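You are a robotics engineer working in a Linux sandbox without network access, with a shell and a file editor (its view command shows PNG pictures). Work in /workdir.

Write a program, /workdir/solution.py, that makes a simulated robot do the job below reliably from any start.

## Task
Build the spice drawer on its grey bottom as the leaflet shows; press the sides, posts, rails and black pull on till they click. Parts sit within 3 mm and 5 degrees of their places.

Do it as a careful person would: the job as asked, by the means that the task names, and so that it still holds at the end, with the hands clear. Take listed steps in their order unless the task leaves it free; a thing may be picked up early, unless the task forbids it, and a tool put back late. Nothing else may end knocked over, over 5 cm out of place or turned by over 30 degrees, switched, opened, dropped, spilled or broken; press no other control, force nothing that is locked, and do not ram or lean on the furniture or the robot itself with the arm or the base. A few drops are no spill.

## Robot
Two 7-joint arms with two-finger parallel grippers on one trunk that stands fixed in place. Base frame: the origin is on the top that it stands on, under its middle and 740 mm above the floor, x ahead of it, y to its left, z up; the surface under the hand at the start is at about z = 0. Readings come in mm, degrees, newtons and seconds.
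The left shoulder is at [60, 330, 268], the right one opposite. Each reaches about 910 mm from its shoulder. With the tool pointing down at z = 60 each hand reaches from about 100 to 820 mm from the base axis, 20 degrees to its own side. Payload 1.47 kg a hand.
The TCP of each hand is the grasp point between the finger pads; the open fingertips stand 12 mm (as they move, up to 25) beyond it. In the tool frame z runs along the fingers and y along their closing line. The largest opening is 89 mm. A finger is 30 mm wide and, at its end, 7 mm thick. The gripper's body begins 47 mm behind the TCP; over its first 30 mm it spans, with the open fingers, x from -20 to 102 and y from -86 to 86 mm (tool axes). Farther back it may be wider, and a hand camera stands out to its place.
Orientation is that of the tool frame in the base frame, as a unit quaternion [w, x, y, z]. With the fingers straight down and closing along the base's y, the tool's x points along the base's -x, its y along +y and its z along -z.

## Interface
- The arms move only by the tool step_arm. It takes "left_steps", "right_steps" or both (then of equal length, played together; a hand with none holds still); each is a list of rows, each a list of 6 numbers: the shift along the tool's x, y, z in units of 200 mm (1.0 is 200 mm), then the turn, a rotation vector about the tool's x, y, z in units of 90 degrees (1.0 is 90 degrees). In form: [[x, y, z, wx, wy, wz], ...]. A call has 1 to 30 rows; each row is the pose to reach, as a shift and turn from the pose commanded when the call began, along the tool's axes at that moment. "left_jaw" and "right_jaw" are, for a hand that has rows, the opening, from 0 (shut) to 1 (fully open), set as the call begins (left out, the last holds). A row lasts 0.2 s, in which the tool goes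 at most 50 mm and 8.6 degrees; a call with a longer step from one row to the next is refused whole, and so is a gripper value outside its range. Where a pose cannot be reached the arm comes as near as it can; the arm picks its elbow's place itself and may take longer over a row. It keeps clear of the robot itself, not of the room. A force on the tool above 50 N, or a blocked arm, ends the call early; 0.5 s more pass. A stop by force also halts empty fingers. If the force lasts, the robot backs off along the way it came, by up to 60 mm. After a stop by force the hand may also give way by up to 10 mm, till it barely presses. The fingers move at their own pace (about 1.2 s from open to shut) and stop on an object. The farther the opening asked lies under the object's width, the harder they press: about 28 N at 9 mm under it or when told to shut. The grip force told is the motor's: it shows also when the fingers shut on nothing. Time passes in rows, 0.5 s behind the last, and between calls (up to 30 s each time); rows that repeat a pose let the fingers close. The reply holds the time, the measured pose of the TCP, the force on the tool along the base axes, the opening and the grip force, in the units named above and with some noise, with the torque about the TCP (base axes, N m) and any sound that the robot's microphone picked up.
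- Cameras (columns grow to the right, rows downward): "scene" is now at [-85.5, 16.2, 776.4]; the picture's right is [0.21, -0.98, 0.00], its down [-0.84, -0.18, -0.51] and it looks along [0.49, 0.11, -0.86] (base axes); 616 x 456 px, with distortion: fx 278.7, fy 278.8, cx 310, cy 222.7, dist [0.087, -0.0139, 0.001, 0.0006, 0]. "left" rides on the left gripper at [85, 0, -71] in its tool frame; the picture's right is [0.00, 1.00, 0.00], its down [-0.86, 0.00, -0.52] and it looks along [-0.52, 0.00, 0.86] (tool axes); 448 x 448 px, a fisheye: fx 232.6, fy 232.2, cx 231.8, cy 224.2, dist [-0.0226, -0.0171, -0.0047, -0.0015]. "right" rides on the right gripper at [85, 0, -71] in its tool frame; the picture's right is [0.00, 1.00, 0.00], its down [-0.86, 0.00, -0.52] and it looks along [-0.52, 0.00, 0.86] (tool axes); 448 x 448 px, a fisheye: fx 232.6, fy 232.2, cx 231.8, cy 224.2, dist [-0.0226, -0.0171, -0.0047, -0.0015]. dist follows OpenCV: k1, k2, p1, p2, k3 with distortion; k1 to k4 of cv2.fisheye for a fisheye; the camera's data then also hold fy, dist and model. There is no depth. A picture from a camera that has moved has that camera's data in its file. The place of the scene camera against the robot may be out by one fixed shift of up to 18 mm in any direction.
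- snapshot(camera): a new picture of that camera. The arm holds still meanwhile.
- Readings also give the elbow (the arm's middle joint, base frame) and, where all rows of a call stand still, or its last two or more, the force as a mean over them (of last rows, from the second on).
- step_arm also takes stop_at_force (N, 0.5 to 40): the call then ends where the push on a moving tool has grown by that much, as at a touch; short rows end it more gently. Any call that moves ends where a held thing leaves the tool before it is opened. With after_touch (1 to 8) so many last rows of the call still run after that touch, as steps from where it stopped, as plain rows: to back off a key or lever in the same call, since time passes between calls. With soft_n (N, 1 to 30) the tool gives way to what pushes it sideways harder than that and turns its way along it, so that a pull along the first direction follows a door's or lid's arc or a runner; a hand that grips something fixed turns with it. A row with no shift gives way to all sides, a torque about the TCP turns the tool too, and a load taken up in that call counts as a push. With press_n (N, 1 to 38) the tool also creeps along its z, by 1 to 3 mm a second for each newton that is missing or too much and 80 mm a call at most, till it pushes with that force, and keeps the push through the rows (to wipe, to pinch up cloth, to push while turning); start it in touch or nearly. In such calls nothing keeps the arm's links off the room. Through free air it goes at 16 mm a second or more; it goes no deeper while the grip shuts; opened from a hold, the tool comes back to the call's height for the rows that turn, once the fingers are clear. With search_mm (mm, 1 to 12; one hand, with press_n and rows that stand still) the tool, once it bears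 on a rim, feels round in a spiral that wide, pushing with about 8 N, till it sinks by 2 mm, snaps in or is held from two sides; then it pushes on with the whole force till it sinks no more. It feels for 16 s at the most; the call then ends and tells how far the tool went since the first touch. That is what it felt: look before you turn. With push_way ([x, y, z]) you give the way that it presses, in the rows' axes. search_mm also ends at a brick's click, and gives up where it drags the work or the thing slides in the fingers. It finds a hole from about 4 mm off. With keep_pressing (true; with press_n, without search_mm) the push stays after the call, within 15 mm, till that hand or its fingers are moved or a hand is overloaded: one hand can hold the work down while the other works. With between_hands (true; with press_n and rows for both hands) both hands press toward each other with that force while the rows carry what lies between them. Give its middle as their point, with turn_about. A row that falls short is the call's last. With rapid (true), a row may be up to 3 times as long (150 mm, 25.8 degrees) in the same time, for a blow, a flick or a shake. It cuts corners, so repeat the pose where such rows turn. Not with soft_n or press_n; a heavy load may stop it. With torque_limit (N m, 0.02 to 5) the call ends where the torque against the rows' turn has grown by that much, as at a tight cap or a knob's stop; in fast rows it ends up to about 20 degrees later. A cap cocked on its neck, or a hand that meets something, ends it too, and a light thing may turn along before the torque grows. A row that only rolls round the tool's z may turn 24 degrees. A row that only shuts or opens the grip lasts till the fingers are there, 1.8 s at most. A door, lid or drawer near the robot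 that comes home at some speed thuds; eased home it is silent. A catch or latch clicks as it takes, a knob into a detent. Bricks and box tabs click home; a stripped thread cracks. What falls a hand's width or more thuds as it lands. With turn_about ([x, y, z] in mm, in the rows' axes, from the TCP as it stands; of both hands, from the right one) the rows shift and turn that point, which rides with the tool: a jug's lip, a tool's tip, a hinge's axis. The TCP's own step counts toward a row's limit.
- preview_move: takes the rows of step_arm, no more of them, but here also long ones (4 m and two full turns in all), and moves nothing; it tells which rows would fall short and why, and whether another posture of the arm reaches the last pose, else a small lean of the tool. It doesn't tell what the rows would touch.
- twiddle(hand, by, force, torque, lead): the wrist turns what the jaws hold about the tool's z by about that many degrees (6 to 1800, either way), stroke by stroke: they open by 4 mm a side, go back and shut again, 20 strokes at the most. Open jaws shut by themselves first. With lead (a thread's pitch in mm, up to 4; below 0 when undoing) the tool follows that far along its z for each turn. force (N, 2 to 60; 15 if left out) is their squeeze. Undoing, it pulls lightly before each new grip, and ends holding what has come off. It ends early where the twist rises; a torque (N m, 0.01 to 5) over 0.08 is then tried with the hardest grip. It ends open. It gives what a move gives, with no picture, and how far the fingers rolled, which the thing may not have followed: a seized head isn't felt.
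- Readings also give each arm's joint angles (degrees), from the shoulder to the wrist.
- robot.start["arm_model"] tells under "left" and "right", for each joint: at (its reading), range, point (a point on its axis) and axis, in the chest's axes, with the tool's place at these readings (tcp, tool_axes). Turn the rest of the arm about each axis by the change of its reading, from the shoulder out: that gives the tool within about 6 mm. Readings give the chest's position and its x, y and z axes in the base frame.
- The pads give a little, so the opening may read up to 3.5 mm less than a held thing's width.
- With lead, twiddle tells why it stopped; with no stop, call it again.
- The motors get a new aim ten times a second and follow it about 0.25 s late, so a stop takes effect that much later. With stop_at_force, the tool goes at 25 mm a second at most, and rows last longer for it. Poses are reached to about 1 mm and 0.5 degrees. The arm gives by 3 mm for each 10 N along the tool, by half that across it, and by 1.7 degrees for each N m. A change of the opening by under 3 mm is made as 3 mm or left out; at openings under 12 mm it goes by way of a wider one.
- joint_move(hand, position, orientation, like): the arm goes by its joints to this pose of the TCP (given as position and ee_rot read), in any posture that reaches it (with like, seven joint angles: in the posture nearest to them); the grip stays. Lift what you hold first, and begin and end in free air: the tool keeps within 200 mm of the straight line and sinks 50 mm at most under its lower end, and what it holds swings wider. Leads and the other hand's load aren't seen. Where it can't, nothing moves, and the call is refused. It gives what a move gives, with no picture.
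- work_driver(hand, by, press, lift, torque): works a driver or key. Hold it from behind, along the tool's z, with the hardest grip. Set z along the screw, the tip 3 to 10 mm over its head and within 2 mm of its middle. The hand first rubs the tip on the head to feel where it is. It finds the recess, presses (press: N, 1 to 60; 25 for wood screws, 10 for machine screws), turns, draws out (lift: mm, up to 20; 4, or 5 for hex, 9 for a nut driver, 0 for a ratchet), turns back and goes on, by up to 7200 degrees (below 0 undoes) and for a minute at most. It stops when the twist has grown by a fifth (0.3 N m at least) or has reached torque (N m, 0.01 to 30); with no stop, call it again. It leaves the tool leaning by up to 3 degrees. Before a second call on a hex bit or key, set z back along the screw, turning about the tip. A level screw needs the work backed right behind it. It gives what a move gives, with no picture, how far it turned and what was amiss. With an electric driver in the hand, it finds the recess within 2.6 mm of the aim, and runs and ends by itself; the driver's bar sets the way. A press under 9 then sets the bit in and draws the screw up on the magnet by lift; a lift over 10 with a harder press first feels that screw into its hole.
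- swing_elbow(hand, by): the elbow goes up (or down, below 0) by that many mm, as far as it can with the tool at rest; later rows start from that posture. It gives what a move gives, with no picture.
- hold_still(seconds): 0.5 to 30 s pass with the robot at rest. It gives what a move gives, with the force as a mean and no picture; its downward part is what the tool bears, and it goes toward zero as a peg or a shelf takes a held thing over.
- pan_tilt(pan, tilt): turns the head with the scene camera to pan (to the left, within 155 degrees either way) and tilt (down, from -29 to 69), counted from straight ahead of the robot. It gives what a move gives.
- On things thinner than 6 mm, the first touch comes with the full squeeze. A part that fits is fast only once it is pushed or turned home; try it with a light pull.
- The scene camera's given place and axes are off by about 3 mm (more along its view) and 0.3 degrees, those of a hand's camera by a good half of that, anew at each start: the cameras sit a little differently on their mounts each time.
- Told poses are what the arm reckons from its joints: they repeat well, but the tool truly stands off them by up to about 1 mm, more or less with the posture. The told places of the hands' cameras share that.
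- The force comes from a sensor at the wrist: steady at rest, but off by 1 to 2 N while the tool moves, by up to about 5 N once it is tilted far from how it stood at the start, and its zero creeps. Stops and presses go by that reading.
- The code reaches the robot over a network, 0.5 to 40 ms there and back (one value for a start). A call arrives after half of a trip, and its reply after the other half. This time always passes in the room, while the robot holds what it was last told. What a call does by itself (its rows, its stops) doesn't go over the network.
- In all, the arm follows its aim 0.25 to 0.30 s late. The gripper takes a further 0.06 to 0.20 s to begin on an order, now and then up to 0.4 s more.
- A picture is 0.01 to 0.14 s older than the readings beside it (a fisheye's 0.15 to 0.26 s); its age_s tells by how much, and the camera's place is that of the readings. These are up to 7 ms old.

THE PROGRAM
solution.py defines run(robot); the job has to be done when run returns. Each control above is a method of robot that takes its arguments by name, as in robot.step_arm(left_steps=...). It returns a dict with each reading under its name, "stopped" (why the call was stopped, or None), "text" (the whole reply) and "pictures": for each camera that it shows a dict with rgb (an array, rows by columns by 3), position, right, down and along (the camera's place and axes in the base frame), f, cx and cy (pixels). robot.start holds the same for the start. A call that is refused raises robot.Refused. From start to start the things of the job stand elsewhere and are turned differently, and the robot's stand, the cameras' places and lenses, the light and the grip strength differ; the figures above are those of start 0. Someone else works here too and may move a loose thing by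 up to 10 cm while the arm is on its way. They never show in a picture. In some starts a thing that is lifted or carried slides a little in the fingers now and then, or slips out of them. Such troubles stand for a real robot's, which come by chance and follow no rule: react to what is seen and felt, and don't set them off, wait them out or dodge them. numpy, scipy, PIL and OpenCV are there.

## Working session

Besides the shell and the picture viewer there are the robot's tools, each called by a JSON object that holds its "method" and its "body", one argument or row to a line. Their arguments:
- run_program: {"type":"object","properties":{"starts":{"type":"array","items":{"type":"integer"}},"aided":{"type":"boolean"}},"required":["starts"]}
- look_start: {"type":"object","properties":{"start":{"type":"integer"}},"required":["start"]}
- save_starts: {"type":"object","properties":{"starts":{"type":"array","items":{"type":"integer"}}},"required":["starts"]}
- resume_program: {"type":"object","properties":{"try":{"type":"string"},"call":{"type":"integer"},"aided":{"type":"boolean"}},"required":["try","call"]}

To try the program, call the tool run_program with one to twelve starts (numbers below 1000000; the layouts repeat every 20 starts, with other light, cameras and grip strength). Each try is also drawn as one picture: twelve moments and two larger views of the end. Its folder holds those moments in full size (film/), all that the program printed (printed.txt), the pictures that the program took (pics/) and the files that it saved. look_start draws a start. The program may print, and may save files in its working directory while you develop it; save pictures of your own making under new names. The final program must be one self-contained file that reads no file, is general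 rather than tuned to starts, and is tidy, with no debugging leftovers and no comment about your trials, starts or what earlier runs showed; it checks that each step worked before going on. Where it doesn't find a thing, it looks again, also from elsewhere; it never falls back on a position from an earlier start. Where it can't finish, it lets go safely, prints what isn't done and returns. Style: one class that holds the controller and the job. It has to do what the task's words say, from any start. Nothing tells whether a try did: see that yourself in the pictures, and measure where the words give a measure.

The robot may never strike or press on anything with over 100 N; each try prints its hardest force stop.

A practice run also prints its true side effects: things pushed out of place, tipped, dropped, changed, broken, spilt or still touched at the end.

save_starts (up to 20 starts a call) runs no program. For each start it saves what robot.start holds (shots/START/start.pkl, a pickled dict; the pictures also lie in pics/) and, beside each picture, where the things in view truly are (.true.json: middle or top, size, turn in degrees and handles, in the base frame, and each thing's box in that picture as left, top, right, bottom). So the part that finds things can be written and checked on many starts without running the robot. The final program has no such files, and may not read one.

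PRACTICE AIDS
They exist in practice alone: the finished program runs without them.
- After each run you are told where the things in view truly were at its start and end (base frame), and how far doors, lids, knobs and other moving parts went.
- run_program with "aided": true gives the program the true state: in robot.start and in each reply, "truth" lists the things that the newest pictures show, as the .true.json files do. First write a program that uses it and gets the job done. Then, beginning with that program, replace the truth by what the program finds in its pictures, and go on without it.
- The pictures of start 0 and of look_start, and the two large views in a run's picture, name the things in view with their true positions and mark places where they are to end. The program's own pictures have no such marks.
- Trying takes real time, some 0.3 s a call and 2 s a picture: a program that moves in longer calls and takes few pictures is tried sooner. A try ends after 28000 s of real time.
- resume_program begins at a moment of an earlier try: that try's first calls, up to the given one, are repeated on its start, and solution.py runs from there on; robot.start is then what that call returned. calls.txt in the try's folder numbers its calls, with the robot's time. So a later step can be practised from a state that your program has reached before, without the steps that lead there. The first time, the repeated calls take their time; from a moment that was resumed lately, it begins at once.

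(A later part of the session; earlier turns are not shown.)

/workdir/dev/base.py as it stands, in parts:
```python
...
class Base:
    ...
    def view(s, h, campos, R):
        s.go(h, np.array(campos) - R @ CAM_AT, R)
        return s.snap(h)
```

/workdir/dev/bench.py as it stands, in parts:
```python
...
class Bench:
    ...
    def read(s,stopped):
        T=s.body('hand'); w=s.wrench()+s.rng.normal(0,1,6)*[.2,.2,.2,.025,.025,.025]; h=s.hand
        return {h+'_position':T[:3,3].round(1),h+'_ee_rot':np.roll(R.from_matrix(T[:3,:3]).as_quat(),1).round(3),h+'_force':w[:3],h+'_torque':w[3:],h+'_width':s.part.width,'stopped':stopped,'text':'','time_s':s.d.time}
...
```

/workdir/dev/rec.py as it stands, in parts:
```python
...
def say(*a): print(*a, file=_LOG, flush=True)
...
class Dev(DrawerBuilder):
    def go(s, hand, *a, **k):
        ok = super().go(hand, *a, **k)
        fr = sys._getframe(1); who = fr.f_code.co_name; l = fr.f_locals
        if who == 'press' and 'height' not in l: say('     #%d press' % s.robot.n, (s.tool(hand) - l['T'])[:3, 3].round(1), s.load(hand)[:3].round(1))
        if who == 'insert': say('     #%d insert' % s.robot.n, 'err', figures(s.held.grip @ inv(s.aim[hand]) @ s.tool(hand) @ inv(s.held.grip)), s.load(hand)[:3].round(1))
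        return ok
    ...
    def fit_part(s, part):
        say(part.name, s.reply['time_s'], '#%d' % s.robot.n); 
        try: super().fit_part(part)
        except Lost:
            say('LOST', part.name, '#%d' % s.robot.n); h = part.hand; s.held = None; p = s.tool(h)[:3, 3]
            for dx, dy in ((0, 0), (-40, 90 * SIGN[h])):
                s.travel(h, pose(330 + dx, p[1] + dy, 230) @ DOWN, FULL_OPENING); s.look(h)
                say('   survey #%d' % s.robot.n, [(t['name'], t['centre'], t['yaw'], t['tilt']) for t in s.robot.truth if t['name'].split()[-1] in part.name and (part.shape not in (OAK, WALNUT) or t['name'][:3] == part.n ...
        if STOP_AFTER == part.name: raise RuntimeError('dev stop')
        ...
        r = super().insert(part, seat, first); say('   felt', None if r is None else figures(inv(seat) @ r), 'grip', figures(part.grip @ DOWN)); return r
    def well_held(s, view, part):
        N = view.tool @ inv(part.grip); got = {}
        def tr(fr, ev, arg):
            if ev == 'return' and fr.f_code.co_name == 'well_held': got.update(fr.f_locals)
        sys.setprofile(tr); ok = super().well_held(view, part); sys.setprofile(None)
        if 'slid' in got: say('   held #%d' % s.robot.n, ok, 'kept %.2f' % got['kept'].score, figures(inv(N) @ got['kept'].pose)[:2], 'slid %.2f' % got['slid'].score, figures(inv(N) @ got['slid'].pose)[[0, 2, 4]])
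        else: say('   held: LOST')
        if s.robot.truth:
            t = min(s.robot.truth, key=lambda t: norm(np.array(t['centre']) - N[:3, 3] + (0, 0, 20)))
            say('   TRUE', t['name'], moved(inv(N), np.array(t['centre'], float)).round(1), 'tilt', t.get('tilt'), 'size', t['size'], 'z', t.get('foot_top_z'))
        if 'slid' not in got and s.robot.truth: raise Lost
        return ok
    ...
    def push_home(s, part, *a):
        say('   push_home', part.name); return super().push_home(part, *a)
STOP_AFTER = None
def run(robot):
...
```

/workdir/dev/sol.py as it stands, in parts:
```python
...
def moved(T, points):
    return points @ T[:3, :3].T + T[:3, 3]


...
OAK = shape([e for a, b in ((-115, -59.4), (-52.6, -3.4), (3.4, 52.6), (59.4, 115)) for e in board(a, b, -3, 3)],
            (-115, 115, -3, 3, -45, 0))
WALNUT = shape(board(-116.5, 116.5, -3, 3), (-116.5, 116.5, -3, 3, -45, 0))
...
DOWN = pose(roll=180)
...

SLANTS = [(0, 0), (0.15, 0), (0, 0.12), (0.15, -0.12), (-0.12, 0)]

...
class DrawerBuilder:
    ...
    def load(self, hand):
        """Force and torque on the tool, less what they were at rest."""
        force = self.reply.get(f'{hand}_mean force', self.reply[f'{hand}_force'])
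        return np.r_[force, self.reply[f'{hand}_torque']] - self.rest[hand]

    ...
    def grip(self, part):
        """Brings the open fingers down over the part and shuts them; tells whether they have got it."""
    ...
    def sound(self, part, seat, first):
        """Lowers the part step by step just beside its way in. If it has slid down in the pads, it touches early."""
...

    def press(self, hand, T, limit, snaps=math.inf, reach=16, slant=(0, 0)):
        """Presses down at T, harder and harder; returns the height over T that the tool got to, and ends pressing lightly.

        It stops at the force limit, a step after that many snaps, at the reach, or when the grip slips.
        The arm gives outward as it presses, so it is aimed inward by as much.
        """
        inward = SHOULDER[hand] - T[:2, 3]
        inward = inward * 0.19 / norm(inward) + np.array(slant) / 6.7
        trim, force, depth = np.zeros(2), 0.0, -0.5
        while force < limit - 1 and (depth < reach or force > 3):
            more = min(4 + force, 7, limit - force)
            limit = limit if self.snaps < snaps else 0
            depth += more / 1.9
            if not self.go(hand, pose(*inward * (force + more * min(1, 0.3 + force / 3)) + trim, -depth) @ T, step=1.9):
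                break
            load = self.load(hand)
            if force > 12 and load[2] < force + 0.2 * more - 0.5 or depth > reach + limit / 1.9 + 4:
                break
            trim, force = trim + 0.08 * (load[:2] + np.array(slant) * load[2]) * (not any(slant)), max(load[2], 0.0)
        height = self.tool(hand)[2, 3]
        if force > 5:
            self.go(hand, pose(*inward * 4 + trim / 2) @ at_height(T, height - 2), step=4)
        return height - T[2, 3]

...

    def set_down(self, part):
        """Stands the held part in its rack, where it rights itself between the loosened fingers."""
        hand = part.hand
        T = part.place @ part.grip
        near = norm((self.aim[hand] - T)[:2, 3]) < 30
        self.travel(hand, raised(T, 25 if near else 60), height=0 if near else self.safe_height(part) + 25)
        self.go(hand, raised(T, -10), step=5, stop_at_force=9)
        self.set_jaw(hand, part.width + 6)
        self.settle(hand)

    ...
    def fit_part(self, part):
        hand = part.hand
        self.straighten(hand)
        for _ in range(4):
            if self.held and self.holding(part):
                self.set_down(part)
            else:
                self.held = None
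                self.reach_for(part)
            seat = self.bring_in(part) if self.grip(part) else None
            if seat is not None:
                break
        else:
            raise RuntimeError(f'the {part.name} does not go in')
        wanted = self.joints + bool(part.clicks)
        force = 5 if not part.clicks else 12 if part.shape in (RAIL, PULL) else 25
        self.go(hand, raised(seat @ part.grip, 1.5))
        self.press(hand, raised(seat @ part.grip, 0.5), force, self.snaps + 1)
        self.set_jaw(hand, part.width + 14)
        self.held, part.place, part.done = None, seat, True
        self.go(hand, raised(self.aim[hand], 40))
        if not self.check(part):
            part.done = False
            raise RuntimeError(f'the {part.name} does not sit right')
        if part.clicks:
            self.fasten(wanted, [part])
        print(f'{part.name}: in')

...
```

```bash
cd /workdir; for r in 019 020 021 022 023; do echo == $r; grep -E "^--|=> J|heard" runs/${r}_start33/dev.txt | sed -E 's/ +/ /g; s/heard//; s/[0-9]+\.[0-9]+$//' | tr '\n' ' ' | sed 's/-- /\n/g' | sed -E "s/\[|\]|'//g; s/a snap/S/g; s/a pop/P/g" | cut -c1-110; done
```

```text
== 019

0 22 open 90 0   snap    pop   => J 1 
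0 22 base 0 0 
== 020

0 22 open 90 0   snap    pop   => J 1 
0 22 base 0 0   snap    pop   => J 1 
0 22 slow 0 0   snap    pop   => J 1 
0 22 openup 90 0   snap   => J 2 
knock 1   pop  
0 22 fast 0 0   snap   => J 2 
knock 1 
0 22 open 90 0  => J 2 
knock -1   pop  
-15 22 base 0 0   snap   => J 2 
knock 1 
0 22 slide 0 0  => J 2 
knock 1   pop  
0 22 openup 90 0   snap   => J 2 
knock -1   pop  
0 22 base 0 0   snap   => J 2 
knock 1   pop  
0 22 open 90 0   snap   => J 2 
knock 1   pop  
== 021

0 18 base 0 (0, -0.15) ()   snap    pop   => J 1 
0 18 base 0 (-0.35, 0) ()   snap   => J 2 
0 18 base 0 (0, 0) ()  => J 2 
0 18 base 0 (0, 0) ()  => J 2 
== 022

0 18 base 0 (0.05, 0.2) ()   snap    pop   => J 1 
0 18 base 0 (0.05, 0.25) ()   snap    pop   => J 1 
0 18 base 0 (-0.3, -0.2) ()   snap   => J 2 
== 023

0 18 base 0 (-0.25, -0.08) ()   snap    pop   => J 1 
30 12 base 0 (-0.25, -0.08) ()   snap   => J 2 
60 12 base 0 (-0.25, -0.08) ()  => J 2 
85 12 base 0 (-0.25, -0.08) ()  => J 2 
-85 12 base 0 (-0.25, -0.08) ()  => J 2 
118 12 base 90 (-0.25, -0.08) ()  => J 2 
-112 12 base 90 (-0.25, -0.08) ()  => J 2 
knock 1   pop  
85 25 base 0 (-0.25, -0.08) ()   snap   => J 2 
knock 1   pop  
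-85 25 base 0 (-0.25, -0.08) ()   snap   => J 2 
knock 1   pop  
118 25 base 90 (-0.25, -0.08) ()   snap   => J 2 
knock 1   pop  
-112 25 base 90 (-0.25, -0.08) ()   snap   => J 2 
knock 1   pop  
45 25 base 0 (-0.25, -0.08) ()   snap   => J 2 
```

```bash
cd /workdir; python - <<'E'
p='dev/sol.py'; s=open(p).read()
def rep(a,b,n=1):
    global s
    assert s.count(a)==n,(a,s.count(a))
    s=s.replace(a,b)
rep("SLANTS = [(0, 0), (0.15, 0), (0, 0.12), (0.15, -0.12), (-0.12, 0)]","SLANTS = np.array([(0, 0), (-0.2, 0), (0.2, 0), (-0.1, -0.08), (0.1, 0.08)])")
rep("np.array(slant) / 6.7","slant / 6.7")
rep("slant=(0, 0)):","slant=SLANTS[0]):")
rep("(load[:2] + np.array(slant) * load[2]) * (not any(slant))","(load[:2] + slant * load[2])")
open(p,'w').write(s)
p='dev/rec.py'; s=open(p).read()
i=s.index("    def well_held"); j=s.index("    def set_down")
s=s[:i]+'''    def sound(s, part, seat, first):
        z = part.grip[2, 3]; super().sound(part, seat, first)
        if part.grip[2, 3] != z: say('   SLID by touch %.1f #%d' % (part.grip[2, 3] - z, s.robot.n))
    def holding(s, part):
        ok = super().holding(part)
        if not ok and s.held is part and sys._getframe(1).f_code.co_name != 'grip':
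            say('   NOT HOLDING in', sys._getframe(1).f_code.co_name, s.reply[part.hand + '_width'])
            if s.robot.truth and SURVEY: raise Lost
        return ok
    def see_drawer(s, view, part):
        if s.robot.truth and s.held:
            N = view.tool @ inv(part.grip)
            t = min(s.robot.truth, key=lambda t: norm(np.array(t['centre']) - N[:3, 3] + (0, 0, 20)))
            say('   TRUE', t['name'], moved(inv(N), np.array(t['centre'], float)).round(1), 'tilt', t.get('tilt'))
        return super().see_drawer(view, part)
    def fasten_all(s):
        say('FASTEN', s.joints, s.reply['time_s'], '#%d' % s.robot.n); r = super().fasten_all(); say('   fastened', r, s.joints); return r
    def straighten(s, hand):
        n = s.robot.n; super().straighten(hand)
        if s.robot.n > n: say('   straightened', np.round(s.reply[hand + '_joint angles']))
'''+s[j:]
rep("(part.shape not in (OAK, WALNUT) or t['name'][:3] == part.name[:3])])","(not 'divider' in part.name or t['name'][:3] == part.name[:3])])\n            raise RuntimeError('lost')")
rep("if who == 'insert'","if who == 'sound' and l.get('height') == 3")
rep("STOP_AFTER = None","STOP_AFTER = None; SURVEY = True")
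rep("say('   push_home', part.name)","say('   push_home', part.name, a, part.presses)")
open(p,'w').write(s)
E
grep -n "in (RAIL, PULL)" dev/sol.py; sed -i 's/12 if part.shape in (RAIL, PULL) else 25/12 if part.shape is RAIL or part.shape is PULL else 25/' dev/sol.py
cat dev/sol.py dev/rec.py > solution.py; python -c "import ast;ast.parse(open('solution.py').read())"; python -m pyflakes dev/sol.py 2>&1 | head
```

```text
765:        force = 5 if not part.clicks else 12 if part.shape in (RAIL, PULL) else 25
python3.13: No module named pyflakes
```

{"method": "run_program", "body": {
  "starts": [41,42,43,44,45,46,47,48,49,50,51,52],
  "aided": true
}}

```text
start 41: the program ran to its end; ended at 1046 s after 861 calls; force stops 0; side effects: none; picture: runs/025_start41/film.png
truly, at the start (base frame, mm): drawer back middle [355.0, -232.0, 43.0], turned 0.0 degrees; oak drawer front middle [355.0, 549.0, 71.0], turned 180.0 degrees; oak divider middle [355.0, 352.0, 38.0], turned 0.0 degrees; oak divider middle [355.0, 392.0, 38.0], turned 0.0 degrees; oak divider middle [355.0, 432.0, 38.0], turned 0.0 degrees; walnut divider middle [355.0, -112.0, 38.0], turned 0.0 degrees; walnut divider middle [355.0, -152.0, 38.0], turned 0.0 degrees; walnut divider middle [355.0, -192.0, 38.0], turned 0.0 degrees; left drawer side middle [355.0, 310.0, 50.0], turned -90.0 degrees; right drawer side middle [355.0, -70.0, 50.0], turned -90.0 degrees; rail post middle [445.0, 485.0, 39.0], turned -90.0 degrees; rail post middle [490.0, 485.0, 39.0], turned -90.0 degrees; rail post middle [405.0, -285.0, 39.0], turned -90.0 degrees; rail post middle [460.0, -285.0, 39.0], turned -90.0 degrees; gallery rail middle [305.0, 483.0, 34.0], turned -90.0 degrees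; gallery rail middle [305.0, -332.0, 34.0], turned -90.0 degrees
truly, at the end (base frame, mm): drawer back middle [492.0, 120.0, 59.0], turned -90.0 degrees; oak drawer front middle [243.0, 121.0, 74.0], turned -90.0 degrees; oak divider middle [373.0, 62.0, 54.0], turned 0.0 degrees; oak divider middle [373.0, 121.0, 54.0], turned 0.0 degrees; oak divider middle [373.0, 179.0, 54.0], turned 0.0 degrees; walnut divider middle [430.0, 121.0, 54.0], turned -90.0 degrees; walnut divider middle [373.0, 121.0, 54.0], turned -90.0 degrees; walnut divider middle [317.0, 120.0, 54.0], turned -90.0 degrees; left drawer side middle [374.0, 244.0, 54.0], turned -90.0 degrees; right drawer side middle [374.0, -4.0, 54.0], turned -90.0 degrees; rail post middle [289.0, -4.0, 99.0], turned -90.0 degrees; rail post middle [459.0, -4.0, 99.0], turned -90.0 degrees; gallery rail middle [374.0, 245.0, 119.0], turned -90.0 degrees; gallery rail middle [374.0, -4.0, 118.0], turned -90.0 degrees; edge pull middle [227.0, 121.0, 119.0], turned -90.0 degrees
left side: in
right side: in
back: in
front: in
oak divider 1: in
oak divider 2: in
oak divider 3: in
walnut divider 1: in
walnut divider 2: in
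walnut divider 3: in
post 1: in
post 2: in
post 3: in
post 4: in
left rail: in
right rail: in
pull: in
The drawer is built.

start 42: the program ran to its end; ended at 1097 s after 911 calls; force stops 0; side effects: none; picture: runs/025_start42/film.png
truly, at the start (base frame, mm): drawer back middle [305.0, -182.0, 43.0], turned 0.0 degrees; oak drawer front middle [305.0, 599.0, 71.0], turned 180.0 degrees; oak divider middle [305.0, 402.0, 38.0], turned 0.0 degrees; oak divider middle [305.0, 442.0, 38.0], turned 0.0 degrees; oak divider middle [305.0, 482.0, 38.0], turned 0.0 degrees; walnut divider middle [305.0, -62.0, 38.0], turned 0.0 degrees; walnut divider middle [305.0, -102.0, 38.0], turned 0.0 degrees; walnut divider middle [305.0, -142.0, 38.0], turned 0.0 degrees; left drawer side middle [305.0, 360.0, 50.0], turned -90.0 degrees; right drawer side middle [305.0, -20.0, 50.0], turned -90.0 degrees; rail post middle [395.0, 535.0, 39.0], turned -90.0 degrees; rail post middle [440.0, 535.0, 39.0], turned -90.0 degrees; rail post middle [355.0, -235.0, 39.0], turned -90.0 degrees; rail post middle [410.0, -235.0, 39.0], turned -90.0 degrees; gallery rail middle [255.0, 533.0, 34.0], turned -90.0 degrees; gallery rail middle [255.0, -282.0, 34.0], turned -90.0 degrees
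truly, at the end (base frame, mm): drawer back middle [442.0, 170.0, 59.0], turned -90.0 degrees; oak drawer front middle [193.0, 171.0, 74.0], turned -90.0 degrees; oak divider middle [324.0, 112.0, 54.0], turned 0.0 degrees; oak divider middle [324.0, 171.0, 54.0], turned 0.0 degrees; oak divider middle [324.0, 229.0, 54.0], turned 0.0 degrees; walnut divider middle [380.0, 170.0, 54.0], turned -90.0 degrees; walnut divider middle [323.0, 170.0, 54.0], turned -90.0 degrees; walnut divider middle [268.0, 171.0, 54.0], turned -90.0 degrees; left drawer side middle [324.0, 294.0, 54.0], turned -90.0 degrees; right drawer side middle [324.0, 46.0, 54.0], turned -90.0 degrees; rail post middle [239.0, 46.0, 99.0], turned -90.0 degrees; rail post middle [409.0, 46.0, 99.0], turned -91.0 degrees; gallery rail middle [324.0, 294.0, 118.0], turned -90.0 degrees; gallery rail middle [324.0, 46.0, 119.0], turned -90.0 degrees; edge pull middle [177.0, 171.0, 119.0], turned -90.0 degrees
left side: in
right side: in
back: in
front: in
oak divider 1: in
oak divider 2: in
oak divider 3: in
walnut divider 1: in
walnut divider 2: in
walnut divider 3: in
post 1: in
post 2: in
post 3: in
post 4: in
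left rail: in
right rail: in
pull: in
The drawer is built.

start 43: the program ran to its end; ended at 678 s after 613 calls; force stops 0; side effects: none; picture: runs/025_start43/film.png
truly, at the start (base frame, mm): drawer back middle [355.0, -232.0, 43.0], turned 0.0 degrees; oak drawer front middle [355.0, 549.0, 71.0], turned 180.0 degrees; oak divider middle [355.0, 352.0, 38.0], turned 0.0 degrees; oak divider middle [355.0, 392.0, 38.0], turned 0.0 degrees; oak divider middle [355.0, 432.0, 38.0], turned 0.0 degrees; walnut divider middle [355.0, -112.0, 38.0], turned 0.0 degrees; walnut divider middle [355.0, -152.0, 38.0], turned 0.0 degrees; walnut divider middle [355.0, -192.0, 38.0], turned 0.0 degrees; left drawer side middle [355.0, 310.0, 50.0], turned -90.0 degrees; right drawer side middle [355.0, -70.0, 50.0], turned -90.0 degrees; rail post middle [445.0, 485.0, 39.0], turned -90.0 degrees; rail post middle [490.0, 485.0, 39.0], turned -90.0 degrees; rail post middle [405.0, -285.0, 39.0], turned -90.0 degrees; rail post middle [460.0, -285.0, 39.0], turned -90.0 degrees; gallery rail middle [305.0, 483.0, 34.0], turned -90.0 degrees; gallery rail middle [305.0, -332.0, 34.0], turned -90.0 degrees
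truly, at the end (base frame, mm): drawer back middle [491.0, 120.0, 59.0], turned -90.0 degrees; oak drawer front middle [242.0, 120.0, 74.0], turned -90.0 degrees; oak divider middle [373.0, 62.0, 54.0], turned 0.0 degrees; oak divider middle [373.0, 120.0, 54.0], turned 0.0 degrees; oak divider middle [373.0, 179.0, 54.0], turned 0.0 degrees; walnut divider middle [429.0, 121.0, 54.0], turned -90.0 degrees; walnut divider middle [373.0, 120.0, 54.0], turned -90.0 degrees; walnut divider middle [316.0, 120.0, 54.0], turned -90.0 degrees; left drawer side middle [373.0, 244.0, 54.0], turned -90.0 degrees; right drawer side middle [373.0, -4.0, 54.0], turned -90.0 degrees; rail post middle [288.0, -4.0, 99.0], turned -90.0 degrees; rail post middle [458.0, -4.0, 99.0], turned -100.0 degrees; gallery rail middle [373.0, 244.0, 119.0], turned -90.0 degrees; gallery rail middle [373.0, -4.0, 118.0], turned -90.0 degrees; edge pull middle [285.0, -341.0, 29.0], turned -8.0 degrees
left side: in
right side: in
back: in
front: in
oak divider 1: in
oak divider 2: in
oak divider 3: in
walnut divider 1: in
walnut divider 2: in
walnut divider 3: in
post 1: in
post 2: in
post 3: in
post 4: in
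left rail: in
right rail: in
Stopped: lost.
Not done: pull

start 44: the program ran to its end; ended at 547 s after 494 calls; force stops 0; side effects: none; picture: runs/025_start44/film.png
truly, at the start (base frame, mm): drawer back middle [355.0, -332.0, 43.0], turned 0.0 degrees; oak drawer front middle [355.0, 449.0, 71.0], turned 180.0 degrees; oak divider middle [355.0, 252.0, 38.0], turned 0.0 degrees; oak divider middle [355.0, 292.0, 38.0], turned 0.0 degrees; oak divider middle [355.0, 332.0, 38.0], turned 0.0 degrees; walnut divider middle [355.0, -212.0, 38.0], turned 0.0 degrees; walnut divider middle [355.0, -252.0, 38.0], turned 0.0 degrees; walnut divider middle [355.0, -292.0, 38.0], turned 0.0 degrees; left drawer side middle [355.0, 210.0, 50.0], turned -90.0 degrees; right drawer side middle [355.0, -170.0, 50.0], turned -90.0 degrees; rail post middle [445.0, 385.0, 39.0], turned -90.0 degrees; rail post middle [490.0, 385.0, 39.0], turned -90.0 degrees; rail post middle [405.0, -385.0, 39.0], turned -90.0 degrees; rail post middle [460.0, -385.0, 39.0], turned -90.0 degrees; gallery rail middle [305.0, 383.0, 34.0], turned -90.0 degrees; gallery rail middle [305.0, -432.0, 34.0], turned -90.0 degrees
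truly, at the end (base frame, mm): drawer back middle [491.0, 19.0, 59.0], turned -90.0 degrees; oak drawer front middle [242.0, 21.0, 74.0], turned -90.0 degrees; oak divider middle [372.0, -39.0, 54.0], turned 0.0 degrees; oak divider middle [373.0, 20.0, 54.0], turned 0.0 degrees; oak divider middle [373.0, 78.0, 54.0], turned 0.0 degrees; walnut divider middle [429.0, 19.0, 54.0], turned -90.0 degrees; walnut divider middle [373.0, 19.0, 54.0], turned -90.0 degrees; walnut divider middle [316.0, 20.0, 54.0], turned -90.0 degrees; left drawer side middle [373.0, 144.0, 54.0], turned -90.0 degrees; right drawer side middle [372.0, -104.0, 54.0], turned -90.0 degrees; rail post middle [445.0, 385.0, 39.0], turned -90.0 degrees; rail post middle [490.0, 385.0, 39.0], turned -90.0 degrees; rail post middle [288.0, -104.0, 99.0], turned -90.0 degrees; rail post middle [460.0, -385.0, 39.0], turned -90.0 degrees; gallery rail middle [305.0, 383.0, 34.0], turned -90.0 degrees; gallery rail middle [305.0, -432.0, 34.0], turned -90.0 degrees
left side: in
right side: in
back: in
front: in
oak divider 1: in
oak divider 2: in
oak divider 3: in
walnut divider 1: in
walnut divider 2: in
walnut divider 3: in
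post 1: in
Stopped: the post 2 does not go in.
Not done: post 2, post 3, post 4, left rail, right rail, pull

start 45: the program ran to its end; ended at 1155 s after 1005 calls; force stops 0; side effects: none; picture: runs/025_start45/film.png
truly, at the start (base frame, mm): drawer back middle [355.0, -232.0, 43.0], turned 0.0 degrees; oak drawer front middle [355.0, 549.0, 71.0], turned 180.0 degrees; oak divider middle [355.0, 352.0, 38.0], turned 0.0 degrees; oak divider middle [355.0, 392.0, 38.0], turned 0.0 degrees; oak divider middle [355.0, 432.0, 38.0], turned 0.0 degrees; walnut divider middle [355.0, -112.0, 38.0], turned 0.0 degrees; walnut divider middle [355.0, -152.0, 38.0], turned 0.0 degrees; walnut divider middle [355.0, -192.0, 38.0], turned 0.0 degrees; left drawer side middle [355.0, 310.0, 50.0], turned -90.0 degrees; right drawer side middle [355.0, -70.0, 50.0], turned -90.0 degrees; rail post middle [445.0, 485.0, 39.0], turned -90.0 degrees; rail post middle [490.0, 485.0, 39.0], turned -90.0 degrees; rail post middle [405.0, -285.0, 39.0], turned -90.0 degrees; rail post middle [460.0, -285.0, 39.0], turned -90.0 degrees; gallery rail middle [305.0, 483.0, 34.0], turned -90.0 degrees; gallery rail middle [305.0, -332.0, 34.0], turned -90.0 degrees
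truly, at the end (base frame, mm): drawer back middle [492.0, 120.0, 59.0], turned -90.0 degrees; oak drawer front middle [243.0, 121.0, 74.0], turned -90.0 degrees; oak divider middle [373.0, 62.0, 54.0], turned 0.0 degrees; oak divider middle [373.0, 120.0, 54.0], turned 0.0 degrees; oak divider middle [373.0, 179.0, 54.0], turned 0.0 degrees; walnut divider middle [430.0, 120.0, 54.0], turned -90.0 degrees; walnut divider middle [373.0, 120.0, 54.0], turned -90.0 degrees; walnut divider middle [317.0, 120.0, 54.0], turned -90.0 degrees; left drawer side middle [374.0, 244.0, 54.0], turned -90.0 degrees; right drawer side middle [374.0, -4.0, 54.0], turned -90.0 degrees; rail post middle [289.0, -4.0, 99.0], turned -90.0 degrees; rail post middle [459.0, -4.0, 99.0], turned -91.0 degrees; gallery rail middle [374.0, 244.0, 119.0], turned -90.0 degrees; gallery rail middle [373.0, -4.0, 119.0], turned -90.0 degrees; edge pull middle [226.0, 121.0, 119.0], turned -90.0 degrees
left side: in
right side: in
back: in
front: in
oak divider 1: in
oak divider 2: in
oak divider 3: in
walnut divider 1: in
walnut divider 2: in
walnut divider 3: in
post 1: in
post 2: in
post 3: in
post 4: in
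left rail: in
right rail: in
pull: in
The drawer is built.

start 46: the program ran to its end; ended at 751 s after 710 calls; force stops 0; side effects: none; picture: runs/025_start46/film.png
truly, at the start (base frame, mm): drawer back middle [355.0, -232.0, 43.0], turned 0.0 degrees; oak drawer front middle [355.0, 549.0, 71.0], turned 180.0 degrees; oak divider middle [355.0, 352.0, 38.0], turned 0.0 degrees; oak divider middle [355.0, 392.0, 38.0], turned 0.0 degrees; oak divider middle [355.0, 432.0, 38.0], turned 0.0 degrees; walnut divider middle [355.0, -112.0, 38.0], turned 0.0 degrees; walnut divider middle [355.0, -152.0, 38.0], turned 0.0 degrees; walnut divider middle [355.0, -192.0, 38.0], turned 0.0 degrees; left drawer side middle [355.0, 310.0, 50.0], turned -90.0 degrees; right drawer side middle [355.0, -70.0, 50.0], turned -90.0 degrees; rail post middle [445.0, 485.0, 39.0], turned -90.0 degrees; rail post middle [490.0, 485.0, 39.0], turned -90.0 degrees; rail post middle [405.0, -285.0, 39.0], turned -90.0 degrees; rail post middle [460.0, -285.0, 39.0], turned -90.0 degrees; gallery rail middle [305.0, 483.0, 34.0], turned -90.0 degrees; gallery rail middle [305.0, -332.0, 34.0], turned -90.0 degrees
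truly, at the end (base frame, mm): drawer back middle [492.0, 120.0, 59.0], turned -90.0 degrees; oak drawer front middle [243.0, 120.0, 74.0], turned -90.0 degrees; oak divider middle [373.0, 62.0, 54.0], turned 0.0 degrees; oak divider middle [373.0, 120.0, 54.0], turned 0.0 degrees; oak divider middle [373.0, 179.0, 54.0], turned 0.0 degrees; walnut divider middle [430.0, 120.0, 54.0], turned -90.0 degrees; walnut divider middle [373.0, 120.0, 54.0], turned -90.0 degrees; walnut divider middle [317.0, 120.0, 54.0], turned -90.0 degrees; left drawer side middle [374.0, 244.0, 54.0], turned -90.0 degrees; right drawer side middle [373.0, -4.0, 54.0], turned -90.0 degrees; rail post middle [288.0, -4.0, 99.0], turned -90.0 degrees; rail post middle [458.0, -4.0, 99.0], turned -90.0 degrees; gallery rail middle [374.0, 244.0, 118.0], turned -90.0 degrees; gallery rail middle [373.0, -4.0, 118.0], turned -90.0 degrees; edge pull middle [226.0, 120.0, 119.0], turned -90.0 degrees
left side: in
right side: in
back: in
front: in
oak divider 1: in
oak divider 2: in
oak divider 3: in
walnut divider 1: in
walnut divider 2: in
walnut divider 3: in
post 1: in
post 2: in
post 3: in
post 4: in
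left rail: in
right rail: in
pull: in
The drawer is built.

start 47: the program ran to its end; ended at 1027 s after 903 calls; force stops 0; side effects: none; picture: runs/025_start47/film.png
truly, at the start (base frame, mm): drawer back middle [355.0, -232.0, 43.0], turned 0.0 degrees; oak drawer front middle [355.0, 549.0, 71.0], turned 180.0 degrees; oak divider middle [355.0, 352.0, 38.0], turned 0.0 degrees; oak divider middle [355.0, 392.0, 38.0], turned 0.0 degrees; oak divider middle [355.0, 432.0, 38.0], turned 0.0 degrees; walnut divider middle [355.0, -112.0, 38.0], turned 0.0 degrees; walnut divider middle [355.0, -152.0, 38.0], turned 0.0 degrees; walnut divider middle [355.0, -192.0, 38.0], turned 0.0 degrees; left drawer side middle [355.0, 310.0, 50.0], turned -90.0 degrees; right drawer side middle [355.0, -70.0, 50.0], turned -90.0 degrees; rail post middle [445.0, 485.0, 39.0], turned -90.0 degrees; rail post middle [490.0, 485.0, 39.0], turned -90.0 degrees; rail post middle [405.0, -285.0, 39.0], turned -90.0 degrees; rail post middle [460.0, -285.0, 39.0], turned -90.0 degrees; gallery rail middle [305.0, 483.0, 34.0], turned -90.0 degrees; gallery rail middle [305.0, -332.0, 34.0], turned -90.0 degrees
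truly, at the end (base frame, mm): drawer back middle [492.0, 120.0, 59.0], turned -90.0 degrees; oak drawer front middle [243.0, 121.0, 74.0], turned -90.0 degrees; oak divider middle [373.0, 62.0, 54.0], turned 0.0 degrees; oak divider middle [373.0, 120.0, 54.0], turned 0.0 degrees; oak divider middle [373.0, 179.0, 54.0], turned 0.0 degrees; walnut divider middle [429.0, 120.0, 54.0], turned -90.0 degrees; walnut divider middle [373.0, 120.0, 54.0], turned -90.0 degrees; walnut divider middle [317.0, 120.0, 54.0], turned -90.0 degrees; left drawer side middle [374.0, 244.0, 54.0], turned -90.0 degrees; right drawer side middle [374.0, -4.0, 54.0], turned -90.0 degrees; rail post middle [289.0, -4.0, 99.0], turned -91.0 degrees; rail post middle [459.0, -4.0, 99.0], turned -91.0 degrees; gallery rail middle [374.0, 245.0, 119.0], turned -90.0 degrees; gallery rail middle [373.0, -4.0, 119.0], turned -90.0 degrees; edge pull middle [226.0, 121.0, 119.0], turned -90.0 degrees
left side: in
right side: in
back: in
front: in
oak divider 1: in
oak divider 2: in
oak divider 3: in
walnut divider 1: in
walnut divider 2: in
walnut divider 3: in
post 1: in
post 2: in
post 3: in
post 4: in
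left rail: in
right rail: in
pull: in
The drawer is built.

start 48: the program ran to its end; ended at 86 s after 64 calls; force stops 0; side effects: none; picture: runs/025_start48/film.png
truly, at the start (base frame, mm): drawer back middle [305.0, -182.0, 43.0], turned 0.0 degrees; oak drawer front middle [305.0, 599.0, 71.0], turned 180.0 degrees; oak divider middle [305.0, 402.0, 38.0], turned 0.0 degrees; oak divider middle [305.0, 442.0, 38.0], turned 0.0 degrees; oak divider middle [305.0, 482.0, 38.0], turned 0.0 degrees; walnut divider middle [305.0, -62.0, 38.0], turned 0.0 degrees; walnut divider middle [305.0, -102.0, 38.0], turned 0.0 degrees; walnut divider middle [305.0, -142.0, 38.0], turned 0.0 degrees; left drawer side middle [305.0, 360.0, 50.0], turned -90.0 degrees; right drawer side middle [305.0, -20.0, 50.0], turned -90.0 degrees; rail post middle [395.0, 535.0, 39.0], turned -90.0 degrees; rail post middle [440.0, 535.0, 39.0], turned -90.0 degrees; rail post middle [355.0, -235.0, 39.0], turned -90.0 degrees; rail post middle [410.0, -235.0, 39.0], turned -90.0 degrees; gallery rail middle [255.0, 533.0, 34.0], turned -90.0 degrees; gallery rail middle [255.0, -282.0, 34.0], turned -90.0 degrees
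truly, at the end (base frame, mm): drawer back middle [305.0, -182.0, 43.0], turned 0.0 degrees; oak drawer front middle [305.0, 599.0, 71.0], turned 180.0 degrees; oak divider middle [305.0, 402.0, 38.0], turned 0.0 degrees; oak divider middle [305.0, 442.0, 38.0], turned 0.0 degrees; oak divider middle [305.0, 482.0, 38.0], turned 0.0 degrees; walnut divider middle [305.0, -62.0, 38.0], turned 0.0 degrees; walnut divider middle [305.0, -102.0, 38.0], turned 0.0 degrees; walnut divider middle [305.0, -142.0, 38.0], turned 0.0 degrees; left drawer side middle [323.0, 294.0, 54.0], turned -90.0 degrees; right drawer side middle [307.0, 12.0, 34.0], turned -90.0 degrees; rail post middle [395.0, 535.0, 39.0], turned -90.0 degrees; rail post middle [440.0, 535.0, 39.0], turned -90.0 degrees; rail post middle [355.0, -235.0, 39.0], turned -90.0 degrees; rail post middle [410.0, -235.0, 39.0], turned -90.0 degrees; gallery rail middle [255.0, 533.0, 34.0], turned -90.0 degrees; gallery rail middle [255.0, -282.0, 34.0], turned -90.0 degrees
left side: in
Stopped: lost.
Not done: right side, back, front, oak divider 1, oak divider 2, oak divider 3, walnut divider 1, walnut divider 2, walnut divider 3, post 1, post 2, post 3, post 4, left rail, right rail, pull

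start 49: the program ran to its end; ended at 1008 s after 857 calls; force stops 0; side effects: none; picture: runs/025_start49/film.png
truly, at the start (base frame, mm): drawer back middle [305.0, -182.0, 43.0], turned 0.0 degrees; oak drawer front middle [305.0, 599.0, 71.0], turned 180.0 degrees; oak divider middle [305.0, 402.0, 38.0], turned 0.0 degrees; oak divider middle [305.0, 442.0, 38.0], turned 0.0 degrees; oak divider middle [305.0, 482.0, 38.0], turned 0.0 degrees; walnut divider middle [305.0, -62.0, 38.0], turned 0.0 degrees; walnut divider middle [305.0, -102.0, 38.0], turned 0.0 degrees; walnut divider middle [305.0, -142.0, 38.0], turned 0.0 degrees; left drawer side middle [305.0, 360.0, 50.0], turned -90.0 degrees; right drawer side middle [305.0, -20.0, 50.0], turned -90.0 degrees; rail post middle [395.0, 535.0, 39.0], turned -90.0 degrees; rail post middle [440.0, 535.0, 39.0], turned -90.0 degrees; rail post middle [355.0, -235.0, 39.0], turned -90.0 degrees; rail post middle [410.0, -235.0, 39.0], turned -90.0 degrees; gallery rail middle [255.0, 533.0, 34.0], turned -90.0 degrees; gallery rail middle [255.0, -282.0, 34.0], turned -90.0 degrees
truly, at the end (base frame, mm): drawer back middle [442.0, 171.0, 59.0], turned -90.0 degrees; oak drawer front middle [193.0, 171.0, 74.0], turned -90.0 degrees; oak divider middle [323.0, 112.0, 54.0], turned 0.0 degrees; oak divider middle [323.0, 171.0, 54.0], turned 0.0 degrees; oak divider middle [323.0, 229.0, 54.0], turned 0.0 degrees; walnut divider middle [379.0, 171.0, 54.0], turned -90.0 degrees; walnut divider middle [323.0, 171.0, 54.0], turned -90.0 degrees; walnut divider middle [267.0, 170.0, 54.0], turned -90.0 degrees; left drawer side middle [324.0, 294.0, 54.0], turned -90.0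 degrees; right drawer side middle [324.0, 46.0, 54.0], turned -90.0 degrees; rail post middle [239.0, 46.0, 99.0], turned -90.0 degrees; rail post middle [409.0, 46.0, 99.0], turned -91.0 degrees; gallery rail middle [324.0, 294.0, 119.0], turned -90.0 degrees; gallery rail middle [323.0, 46.0, 119.0], turned -90.0 degrees; edge pull middle [176.0, 171.0, 119.0], turned -90.0 degrees
left side: in
right side: in
back: in
front: in
oak divider 1: in
oak divider 2: in
oak divider 3: in
walnut divider 1: in
walnut divider 2: in
walnut divider 3: in
post 1: in
post 2: in
post 3: in
post 4: in
left rail: in
right rail: in
pull: in
The drawer is built.

start 50: the program ran to its end; ended at 1324 s after 1120 calls; force stops 0; side effects: none; picture: runs/025_start50/film.png
truly, at the start (base frame, mm): drawer back middle [355.0, -232.0, 43.0], turned 0.0 degrees; oak drawer front middle [355.0, 549.0, 71.0], turned 180.0 degrees; oak divider middle [355.0, 352.0, 38.0], turned 0.0 degrees; oak divider middle [355.0, 392.0, 38.0], turned 0.0 degrees; oak divider middle [355.0, 432.0, 38.0], turned 0.0 degrees; walnut divider middle [355.0, -112.0, 38.0], turned 0.0 degrees; walnut divider middle [355.0, -152.0, 38.0], turned 0.0 degrees; walnut divider middle [355.0, -192.0, 38.0], turned 0.0 degrees; left drawer side middle [355.0, 310.0, 50.0], turned -90.0 degrees; right drawer side middle [355.0, -70.0, 50.0], turned -90.0 degrees; rail post middle [445.0, 485.0, 39.0], turned -90.0 degrees; rail post middle [490.0, 485.0, 39.0], turned -90.0 degrees; rail post middle [405.0, -285.0, 39.0], turned -90.0 degrees; rail post middle [460.0, -285.0, 39.0], turned -90.0 degrees; gallery rail middle [305.0, 483.0, 34.0], turned -90.0 degrees; gallery rail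 middle [305.0, -332.0, 34.0], turned -90.0 degrees
truly, at the end (base frame, mm): drawer back middle [492.0, 120.0, 59.0], turned -90.0 degrees; oak drawer front middle [243.0, 121.0, 74.0], turned -90.0 degrees; oak divider middle [374.0, 62.0, 54.0], turned 0.0 degrees; oak divider middle [374.0, 121.0, 54.0], turned 0.0 degrees; oak divider middle [374.0, 179.0, 54.0], turned 0.0 degrees; walnut divider middle [430.0, 120.0, 54.0], turned -90.0 degrees; walnut divider middle [374.0, 120.0, 54.0], turned -90.0 degrees; walnut divider middle [318.0, 121.0, 54.0], turned -90.0 degrees; left drawer side middle [374.0, 245.0, 54.0], turned -90.0 degrees; right drawer side middle [374.0, -4.0, 54.0], turned -90.0 degrees; rail post middle [267.0, 243.0, 92.0], turned -87.0 degrees; rail post middle [289.0, -4.0, 99.0], turned -89.0 degrees; rail post middle [459.0, -4.0, 99.0], turned -89.0 degrees; gallery rail middle [374.0, 244.0, 118.0], turned -90.0 degrees; gallery rail middle [374.0, -4.0, 119.0], turned -90.0 degrees; edge pull middle [227.0, 121.0, 119.0], turned -90.0 degrees
left side: in
right side: in
back: in
front: in
oak divider 1: in
oak divider 2: in
oak divider 3: in
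walnut divider 1: in
walnut divider 2: in
walnut divider 3: in
post 1: in
post 2: in
post 3: in
post 4: in
left rail: in
right rail: in
pull: in
The drawer is built.

start 51: the program ran to its end; ended at 968 s after 816 calls; force stops 0; side effects: none; picture: runs/025_start51/film.png
truly, at the start (base frame, mm): drawer back middle [355.0, -282.0, 43.0], turned 0.0 degrees; oak drawer front middle [355.0, 499.0, 71.0], turned -180.0 degrees; oak divider middle [355.0, 302.0, 38.0], turned 0.0 degrees; oak divider middle [355.0, 342.0, 38.0], turned 0.0 degrees; oak divider middle [355.0, 382.0, 38.0], turned 0.0 degrees; walnut divider middle [355.0, -162.0, 38.0], turned 0.0 degrees; walnut divider middle [355.0, -202.0, 38.0], turned 0.0 degrees; walnut divider middle [355.0, -242.0, 38.0], turned 0.0 degrees; left drawer side middle [355.0, 260.0, 50.0], turned -90.0 degrees; right drawer side middle [355.0, -120.0, 50.0], turned -90.0 degrees; rail post middle [445.0, 435.0, 39.0], turned -90.0 degrees; rail post middle [490.0, 435.0, 39.0], turned -90.0 degrees; rail post middle [405.0, -335.0, 39.0], turned -90.0 degrees; rail post middle [460.0, -335.0, 39.0], turned -90.0 degrees; gallery rail middle [305.0, 433.0, 34.0], turned -90.0 degrees; gallery rail middle [305.0, -382.0, 34.0], turned -90.0 degrees
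truly, at the end (base frame, mm): drawer back middle [492.0, 70.0, 59.0], turned -90.0 degrees; oak drawer front middle [243.0, 71.0, 74.0], turned -90.0 degrees; oak divider middle [373.0, 12.0, 54.0], turned 0.0 degrees; oak divider middle [373.0, 70.0, 54.0], turned 0.0 degrees; oak divider middle [373.0, 129.0, 54.0], turned 0.0 degrees; walnut divider middle [430.0, 70.0, 54.0], turned -90.0 degrees; walnut divider middle [373.0, 70.0, 54.0], turned -90.0 degrees; walnut divider middle [317.0, 70.0, 54.0], turned -90.0 degrees; left drawer side middle [374.0, 194.0, 54.0], turned -90.0 degrees; right drawer side middle [374.0, -54.0, 54.0], turned -90.0 degrees; rail post middle [289.0, 194.0, 99.0], turned -90.0 degrees; rail post middle [289.0, -54.0, 99.0], turned -90.0 degrees; rail post middle [459.0, -54.0, 99.0], turned -90.0 degrees; gallery rail middle [373.0, 196.0, 122.0], turned -89.0 degrees; gallery rail middle [374.0, -54.0, 118.0], turned -90.0 degrees; edge pull middle [226.0, 71.0, 119.0], turned -90.0 degrees
left side: in
right side: in
back: in
front: in
oak divider 1: in
oak divider 2: in
oak divider 3: in
walnut divider 1: in
walnut divider 2: in
walnut divider 3: in
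post 1: in
post 2: in
post 3: in
post 4: in
left rail: in
right rail: in
pull: in
The drawer is built.

start 52: the program ran to its end; ended at 475 s after 427 calls; force stops 0; side effects: none; picture: runs/025_start52/film.png
truly, at the start (base frame, mm): drawer back middle [305.0, -132.0, 43.0], turned 0.0 degrees; oak drawer front middle [305.0, 649.0, 71.0], turned 180.0 degrees; oak divider middle [305.0, 452.0, 38.0], turned 0.0 degrees; oak divider middle [305.0, 492.0, 38.0], turned 0.0 degrees; oak divider middle [305.0, 532.0, 38.0], turned 0.0 degrees; walnut divider middle [305.0, -12.0, 38.0], turned 0.0 degrees; walnut divider middle [305.0, -52.0, 38.0], turned 0.0 degrees; walnut divider middle [305.0, -92.0, 38.0], turned 0.0 degrees; left drawer side middle [305.0, 410.0, 50.0], turned -90.0 degrees; right drawer side middle [305.0, 30.0, 50.0], turned -90.0 degrees; rail post middle [395.0, 585.0, 39.0], turned -90.0 degrees; rail post middle [440.0, 585.0, 39.0], turned -90.0 degrees; rail post middle [355.0, -185.0, 39.0], turned -90.0 degrees; rail post middle [410.0, -185.0, 39.0], turned -90.0 degrees; gallery rail middle [255.0, 583.0, 34.0], turned -90.0 degrees; gallery rail middle [255.0, -232.0, 34.0], turned -90.0 degrees
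truly, at the end (base frame, mm): drawer back middle [441.0, 220.0, 59.0], turned -90.0 degrees; oak drawer front middle [192.0, 221.0, 74.0], turned -90.0 degrees; oak divider middle [323.0, 162.0, 54.0], turned 0.0 degrees; oak divider middle [323.0, 220.0, 54.0], turned 0.0 degrees; oak divider middle [323.0, 279.0, 54.0], turned 0.0 degrees; walnut divider middle [379.0, 220.0, 54.0], turned -90.0 degrees; walnut divider middle [322.0, 220.0, 54.0], turned -90.0 degrees; walnut divider middle [267.0, 220.0, 54.0], turned -90.0 degrees; left drawer side middle [323.0, 344.0, 54.0], turned -90.0 degrees; right drawer side middle [323.0, 96.0, 54.0], turned -90.0 degrees; rail post middle [261.0, 343.0, 92.0], turned -91.0 degrees; rail post middle [440.0, 585.0, 39.0], turned -90.0 degrees; rail post middle [238.0, 96.0, 99.0], turned -90.0 degrees; rail post middle [408.0, 96.0, 99.0], turned -90.0 degrees; gallery rail middle [255.0, 583.0, 34.0], turned -90.0 degrees; gallery rail middle [255.0, -232.0, 34.0], turned -90.0 degrees
left side: in
right side: in
back: in
front: in
oak divider 1: in
oak divider 2: in
oak divider 3: in
walnut divider 1: in
walnut divider 2: in
walnut divider 3: in
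post 1: in
post 2: in
Stopped: the post 3 does not sit right.
Not done: post 3, post 4, left rail, right rail, pull
```

```bash
cd /workdir; cat > dev/ov.sh <<'E'
#!/bin/bash
# overview of runs: dev/ov.sh 025
for d in /workdir/runs/$1*; do echo "== $(basename $d)"; awk '
/^[a-zF]/ {name=$1 ($2 ~ /^[0-9]$/ ? $2 : ($3 ~ /^[0-9]$/ ? $3 : "")); if ($1=="left"||$1=="right") name=substr($1,1,1) $2; if ($1=="FASTEN") name="FASTEN" $2; printf " | %s", name}
/heard/ {s=$0; n=gsub(/snap/,"",s); for(i=0;i<n;i++) printf " S"; n=gsub(/pop/,"",s); for(i=0;i<n;i++) printf " P"; if (s ~ /thud/) printf " THUD"}
/SLID/ {printf " slid%s", $4}
/felt None/ {printf " fail"}
/SET DOWN/ {printf " regrip"}
/NOT HOLDING/ {printf " DROP"}
/push_home/ {printf " <%s%s>", substr($2,1,1), substr($3,1,1)}
/fastened/ {printf " =%s", $3}
/STOP/ {printf " stop"}
/SHORT/ {printf " short"}
END {print ""}' $d/dev.txt; done
E
chmod +x dev/ov.sh; dev/ov.sh 025
```

```text
== 025_start41
 | lside S | rside S | FASTEN2 =2 | back | front P S P S | oak1 | oak2 | oak3 | walnut1 P S P S P | walnut2 | walnut3 | post1 S | post2 S | post3 S | post4 S | FASTEN5 <ls> S =6 | lrail <lr> <lr> <lr> | rrail <rr> S | pull P <p(> <p(> <p(> S | FASTEN7 <ls> S <rs> <lr> <rr> <p(> <ls> P S <rs> <lr> <rr> <p(> P <ls> S P S <rs> <lr> <rr> <p(> P =7
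== 025_start42
 | lside S | rside S | FASTEN2 =2 | back P S P S | front P S P P S | oak1 | oak2 | oak3 slid4.2 | walnut1 slid8.9 | walnut2 | walnut3 | post1 P S <p1> <p1> <p1> | post2 S | post3 S <p3> <p3> <p3> | post4 S | FASTEN4 <ls> S <rs> S =6 | lrail <lr> S | rrail slid18.6 <rr> <rr> <rr> | pull P P <p(> S <p(> <p(> | FASTEN6 <ls> S <rs> S <lr> <rr> <p(> P P <ls> S <rs> S <lr> <rr> <p(> P P <ls> S <rs> S <lr> <rr> <p(> P P =6
== 025_start43
 | lside S | rside S | FASTEN2 =2 | back P S | front slid4.0 P S | oak1 | oak2 | oak3 | walnut1 P | walnut2 | walnut3 | post1 S | post2 S | post3 S | post4 S | FASTEN5 <ls> S =6 | lrail <lr> <lr> <lr> | rrail <rr> S | pull stop DROP
== 025_start44
 | lside S | rside S | FASTEN2 =2 | back P S P S P S P | front P stop fail stop fail stop fail regrip stop | oak1 | oak2 | oak3 | walnut1 | walnut2 | walnut3 | post1 S | post2
== 025_start45
 | lside S P S | rside S | FASTEN2 =2 | back P S | front P S P S P P stop fail slid8.6 stop fail stop fail regrip stop fail | oak1 | oak2 | oak3 | walnut1 | walnut2 | walnut3 | post1 S | post2 S P S | post3 S P <p3> S S | post4 S | FASTEN5 <ls> <rs> S =6 | lrail <lr> <lr> <lr> | rrail <rr> <rr> <rr> | pull <p(> <p(> <p(> S | FASTEN7 <ls> <rs> P <lr> <rr> <p(> P <ls> S <rs> S <lr> <rr> <p(> P <ls> S <rs> P S P S <lr> <rr> <p(> P P =5
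== 025_start46
 | lside S | rside S | FASTEN2 =2 | back P S P P S | front | oak1 fail | oak2 | oak3 fail | walnut1 | walnut2 | walnut3 | post1 S | post2 S | post3 S | post4 S | FASTEN5 <ls> <rs> S =6 | lrail <lr> S | rrail <rr> S | pull <p(> S | FASTEN9 =9
== 025_start47
 | lside S | rside S | FASTEN2 =2 | back P S P S | front P S P S | oak1 | oak2 | oak3 | walnut1 | walnut2 | walnut3 | post1 P S | post2 S | post3 S | post4 S | FASTEN5 <ls> <rs> S P S =6 | lrail <lr> <lr> <lr> | rrail <rr> <rr> <rr> | pull <p(> <p(> S | FASTEN7 <ls> <rs> P <lr> <rr> <p(> <ls> <rs> S P S P S <lr> <rr> <p(> P <ls> S <rs> P <lr> <rr> <p(> P =5
== 025_start48
 | lside S | rside stop DROP
== 025_start49
 | lside S | rside S | FASTEN2 =2 | back P S | front P | oak1 | oak2 | oak3 | walnut1 | walnut2 | walnut3 | post1 S | post2 S | post3 S | post4 S | FASTEN5 <ls> S =6 | lrail <lr> <lr> <lr> | rrail <rr> <rr> <rr> | pull P <p(> <p(> S <p(> | FASTEN6 <ls> S <rs> <lr> <rr> <p(> <ls> <rs> P S P <lr> <rr> <p(> P <ls> S <rs> S <lr> <rr> <p(> P P =5
== 025_start50
 | lside S | rside S | FASTEN2 =2 | back | front P S P S P | oak1 | oak2 | oak3 | walnut1 | walnut2 P | walnut3 | post1 S | post2 S | post3 S <p3> <p3> <p3> | post4 P S | FASTEN3 <ls> S P S <rs> S P S <p1> <p2> <p3> <p4> <ls> <rs> <p1> <p2> <p3> <p4> <ls> <rs> <p1> <p2> <p3> <p4> =5 | lrail <lr> S | rrail <rr> <rr> <rr> | pull P P <p(> <p(> S <p(> | FASTEN5 <ls> S <rs> S <lr> <rr> <p(> <ls> P P <rs> S P S <lr> <rr> <p(> <ls> S <rs> <lr> <rr> <p(> P =6
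== 025_start51
 | lside slid3.5 S | rside S | FASTEN2 =2 | back slid4.5 P S | front P S | oak1 slid6.8 | oak2 | oak3 | walnut1 | walnut2 | walnut3 | post1 P S S | post2 P S | post3 S P S | post4 S | FASTEN5 <ls> <rs> S =6 | lrail <lr> <lr> <lr> | rrail <rr> S | pull <p(> <p(> S | FASTEN8 <ls> <rs> P <lr> <rr> <p(> <ls> <rs> S <lr> <rr> <p(> <ls> <rs> <lr> <rr> <p(> =8
== 025_start52
 | lside S | rside S | FASTEN2 =2 | back | front P S P | oak1 | oak2 | oak3 | walnut1 | walnut2 | walnut3 | post1 P S S | post2 S | post3 S P S
```

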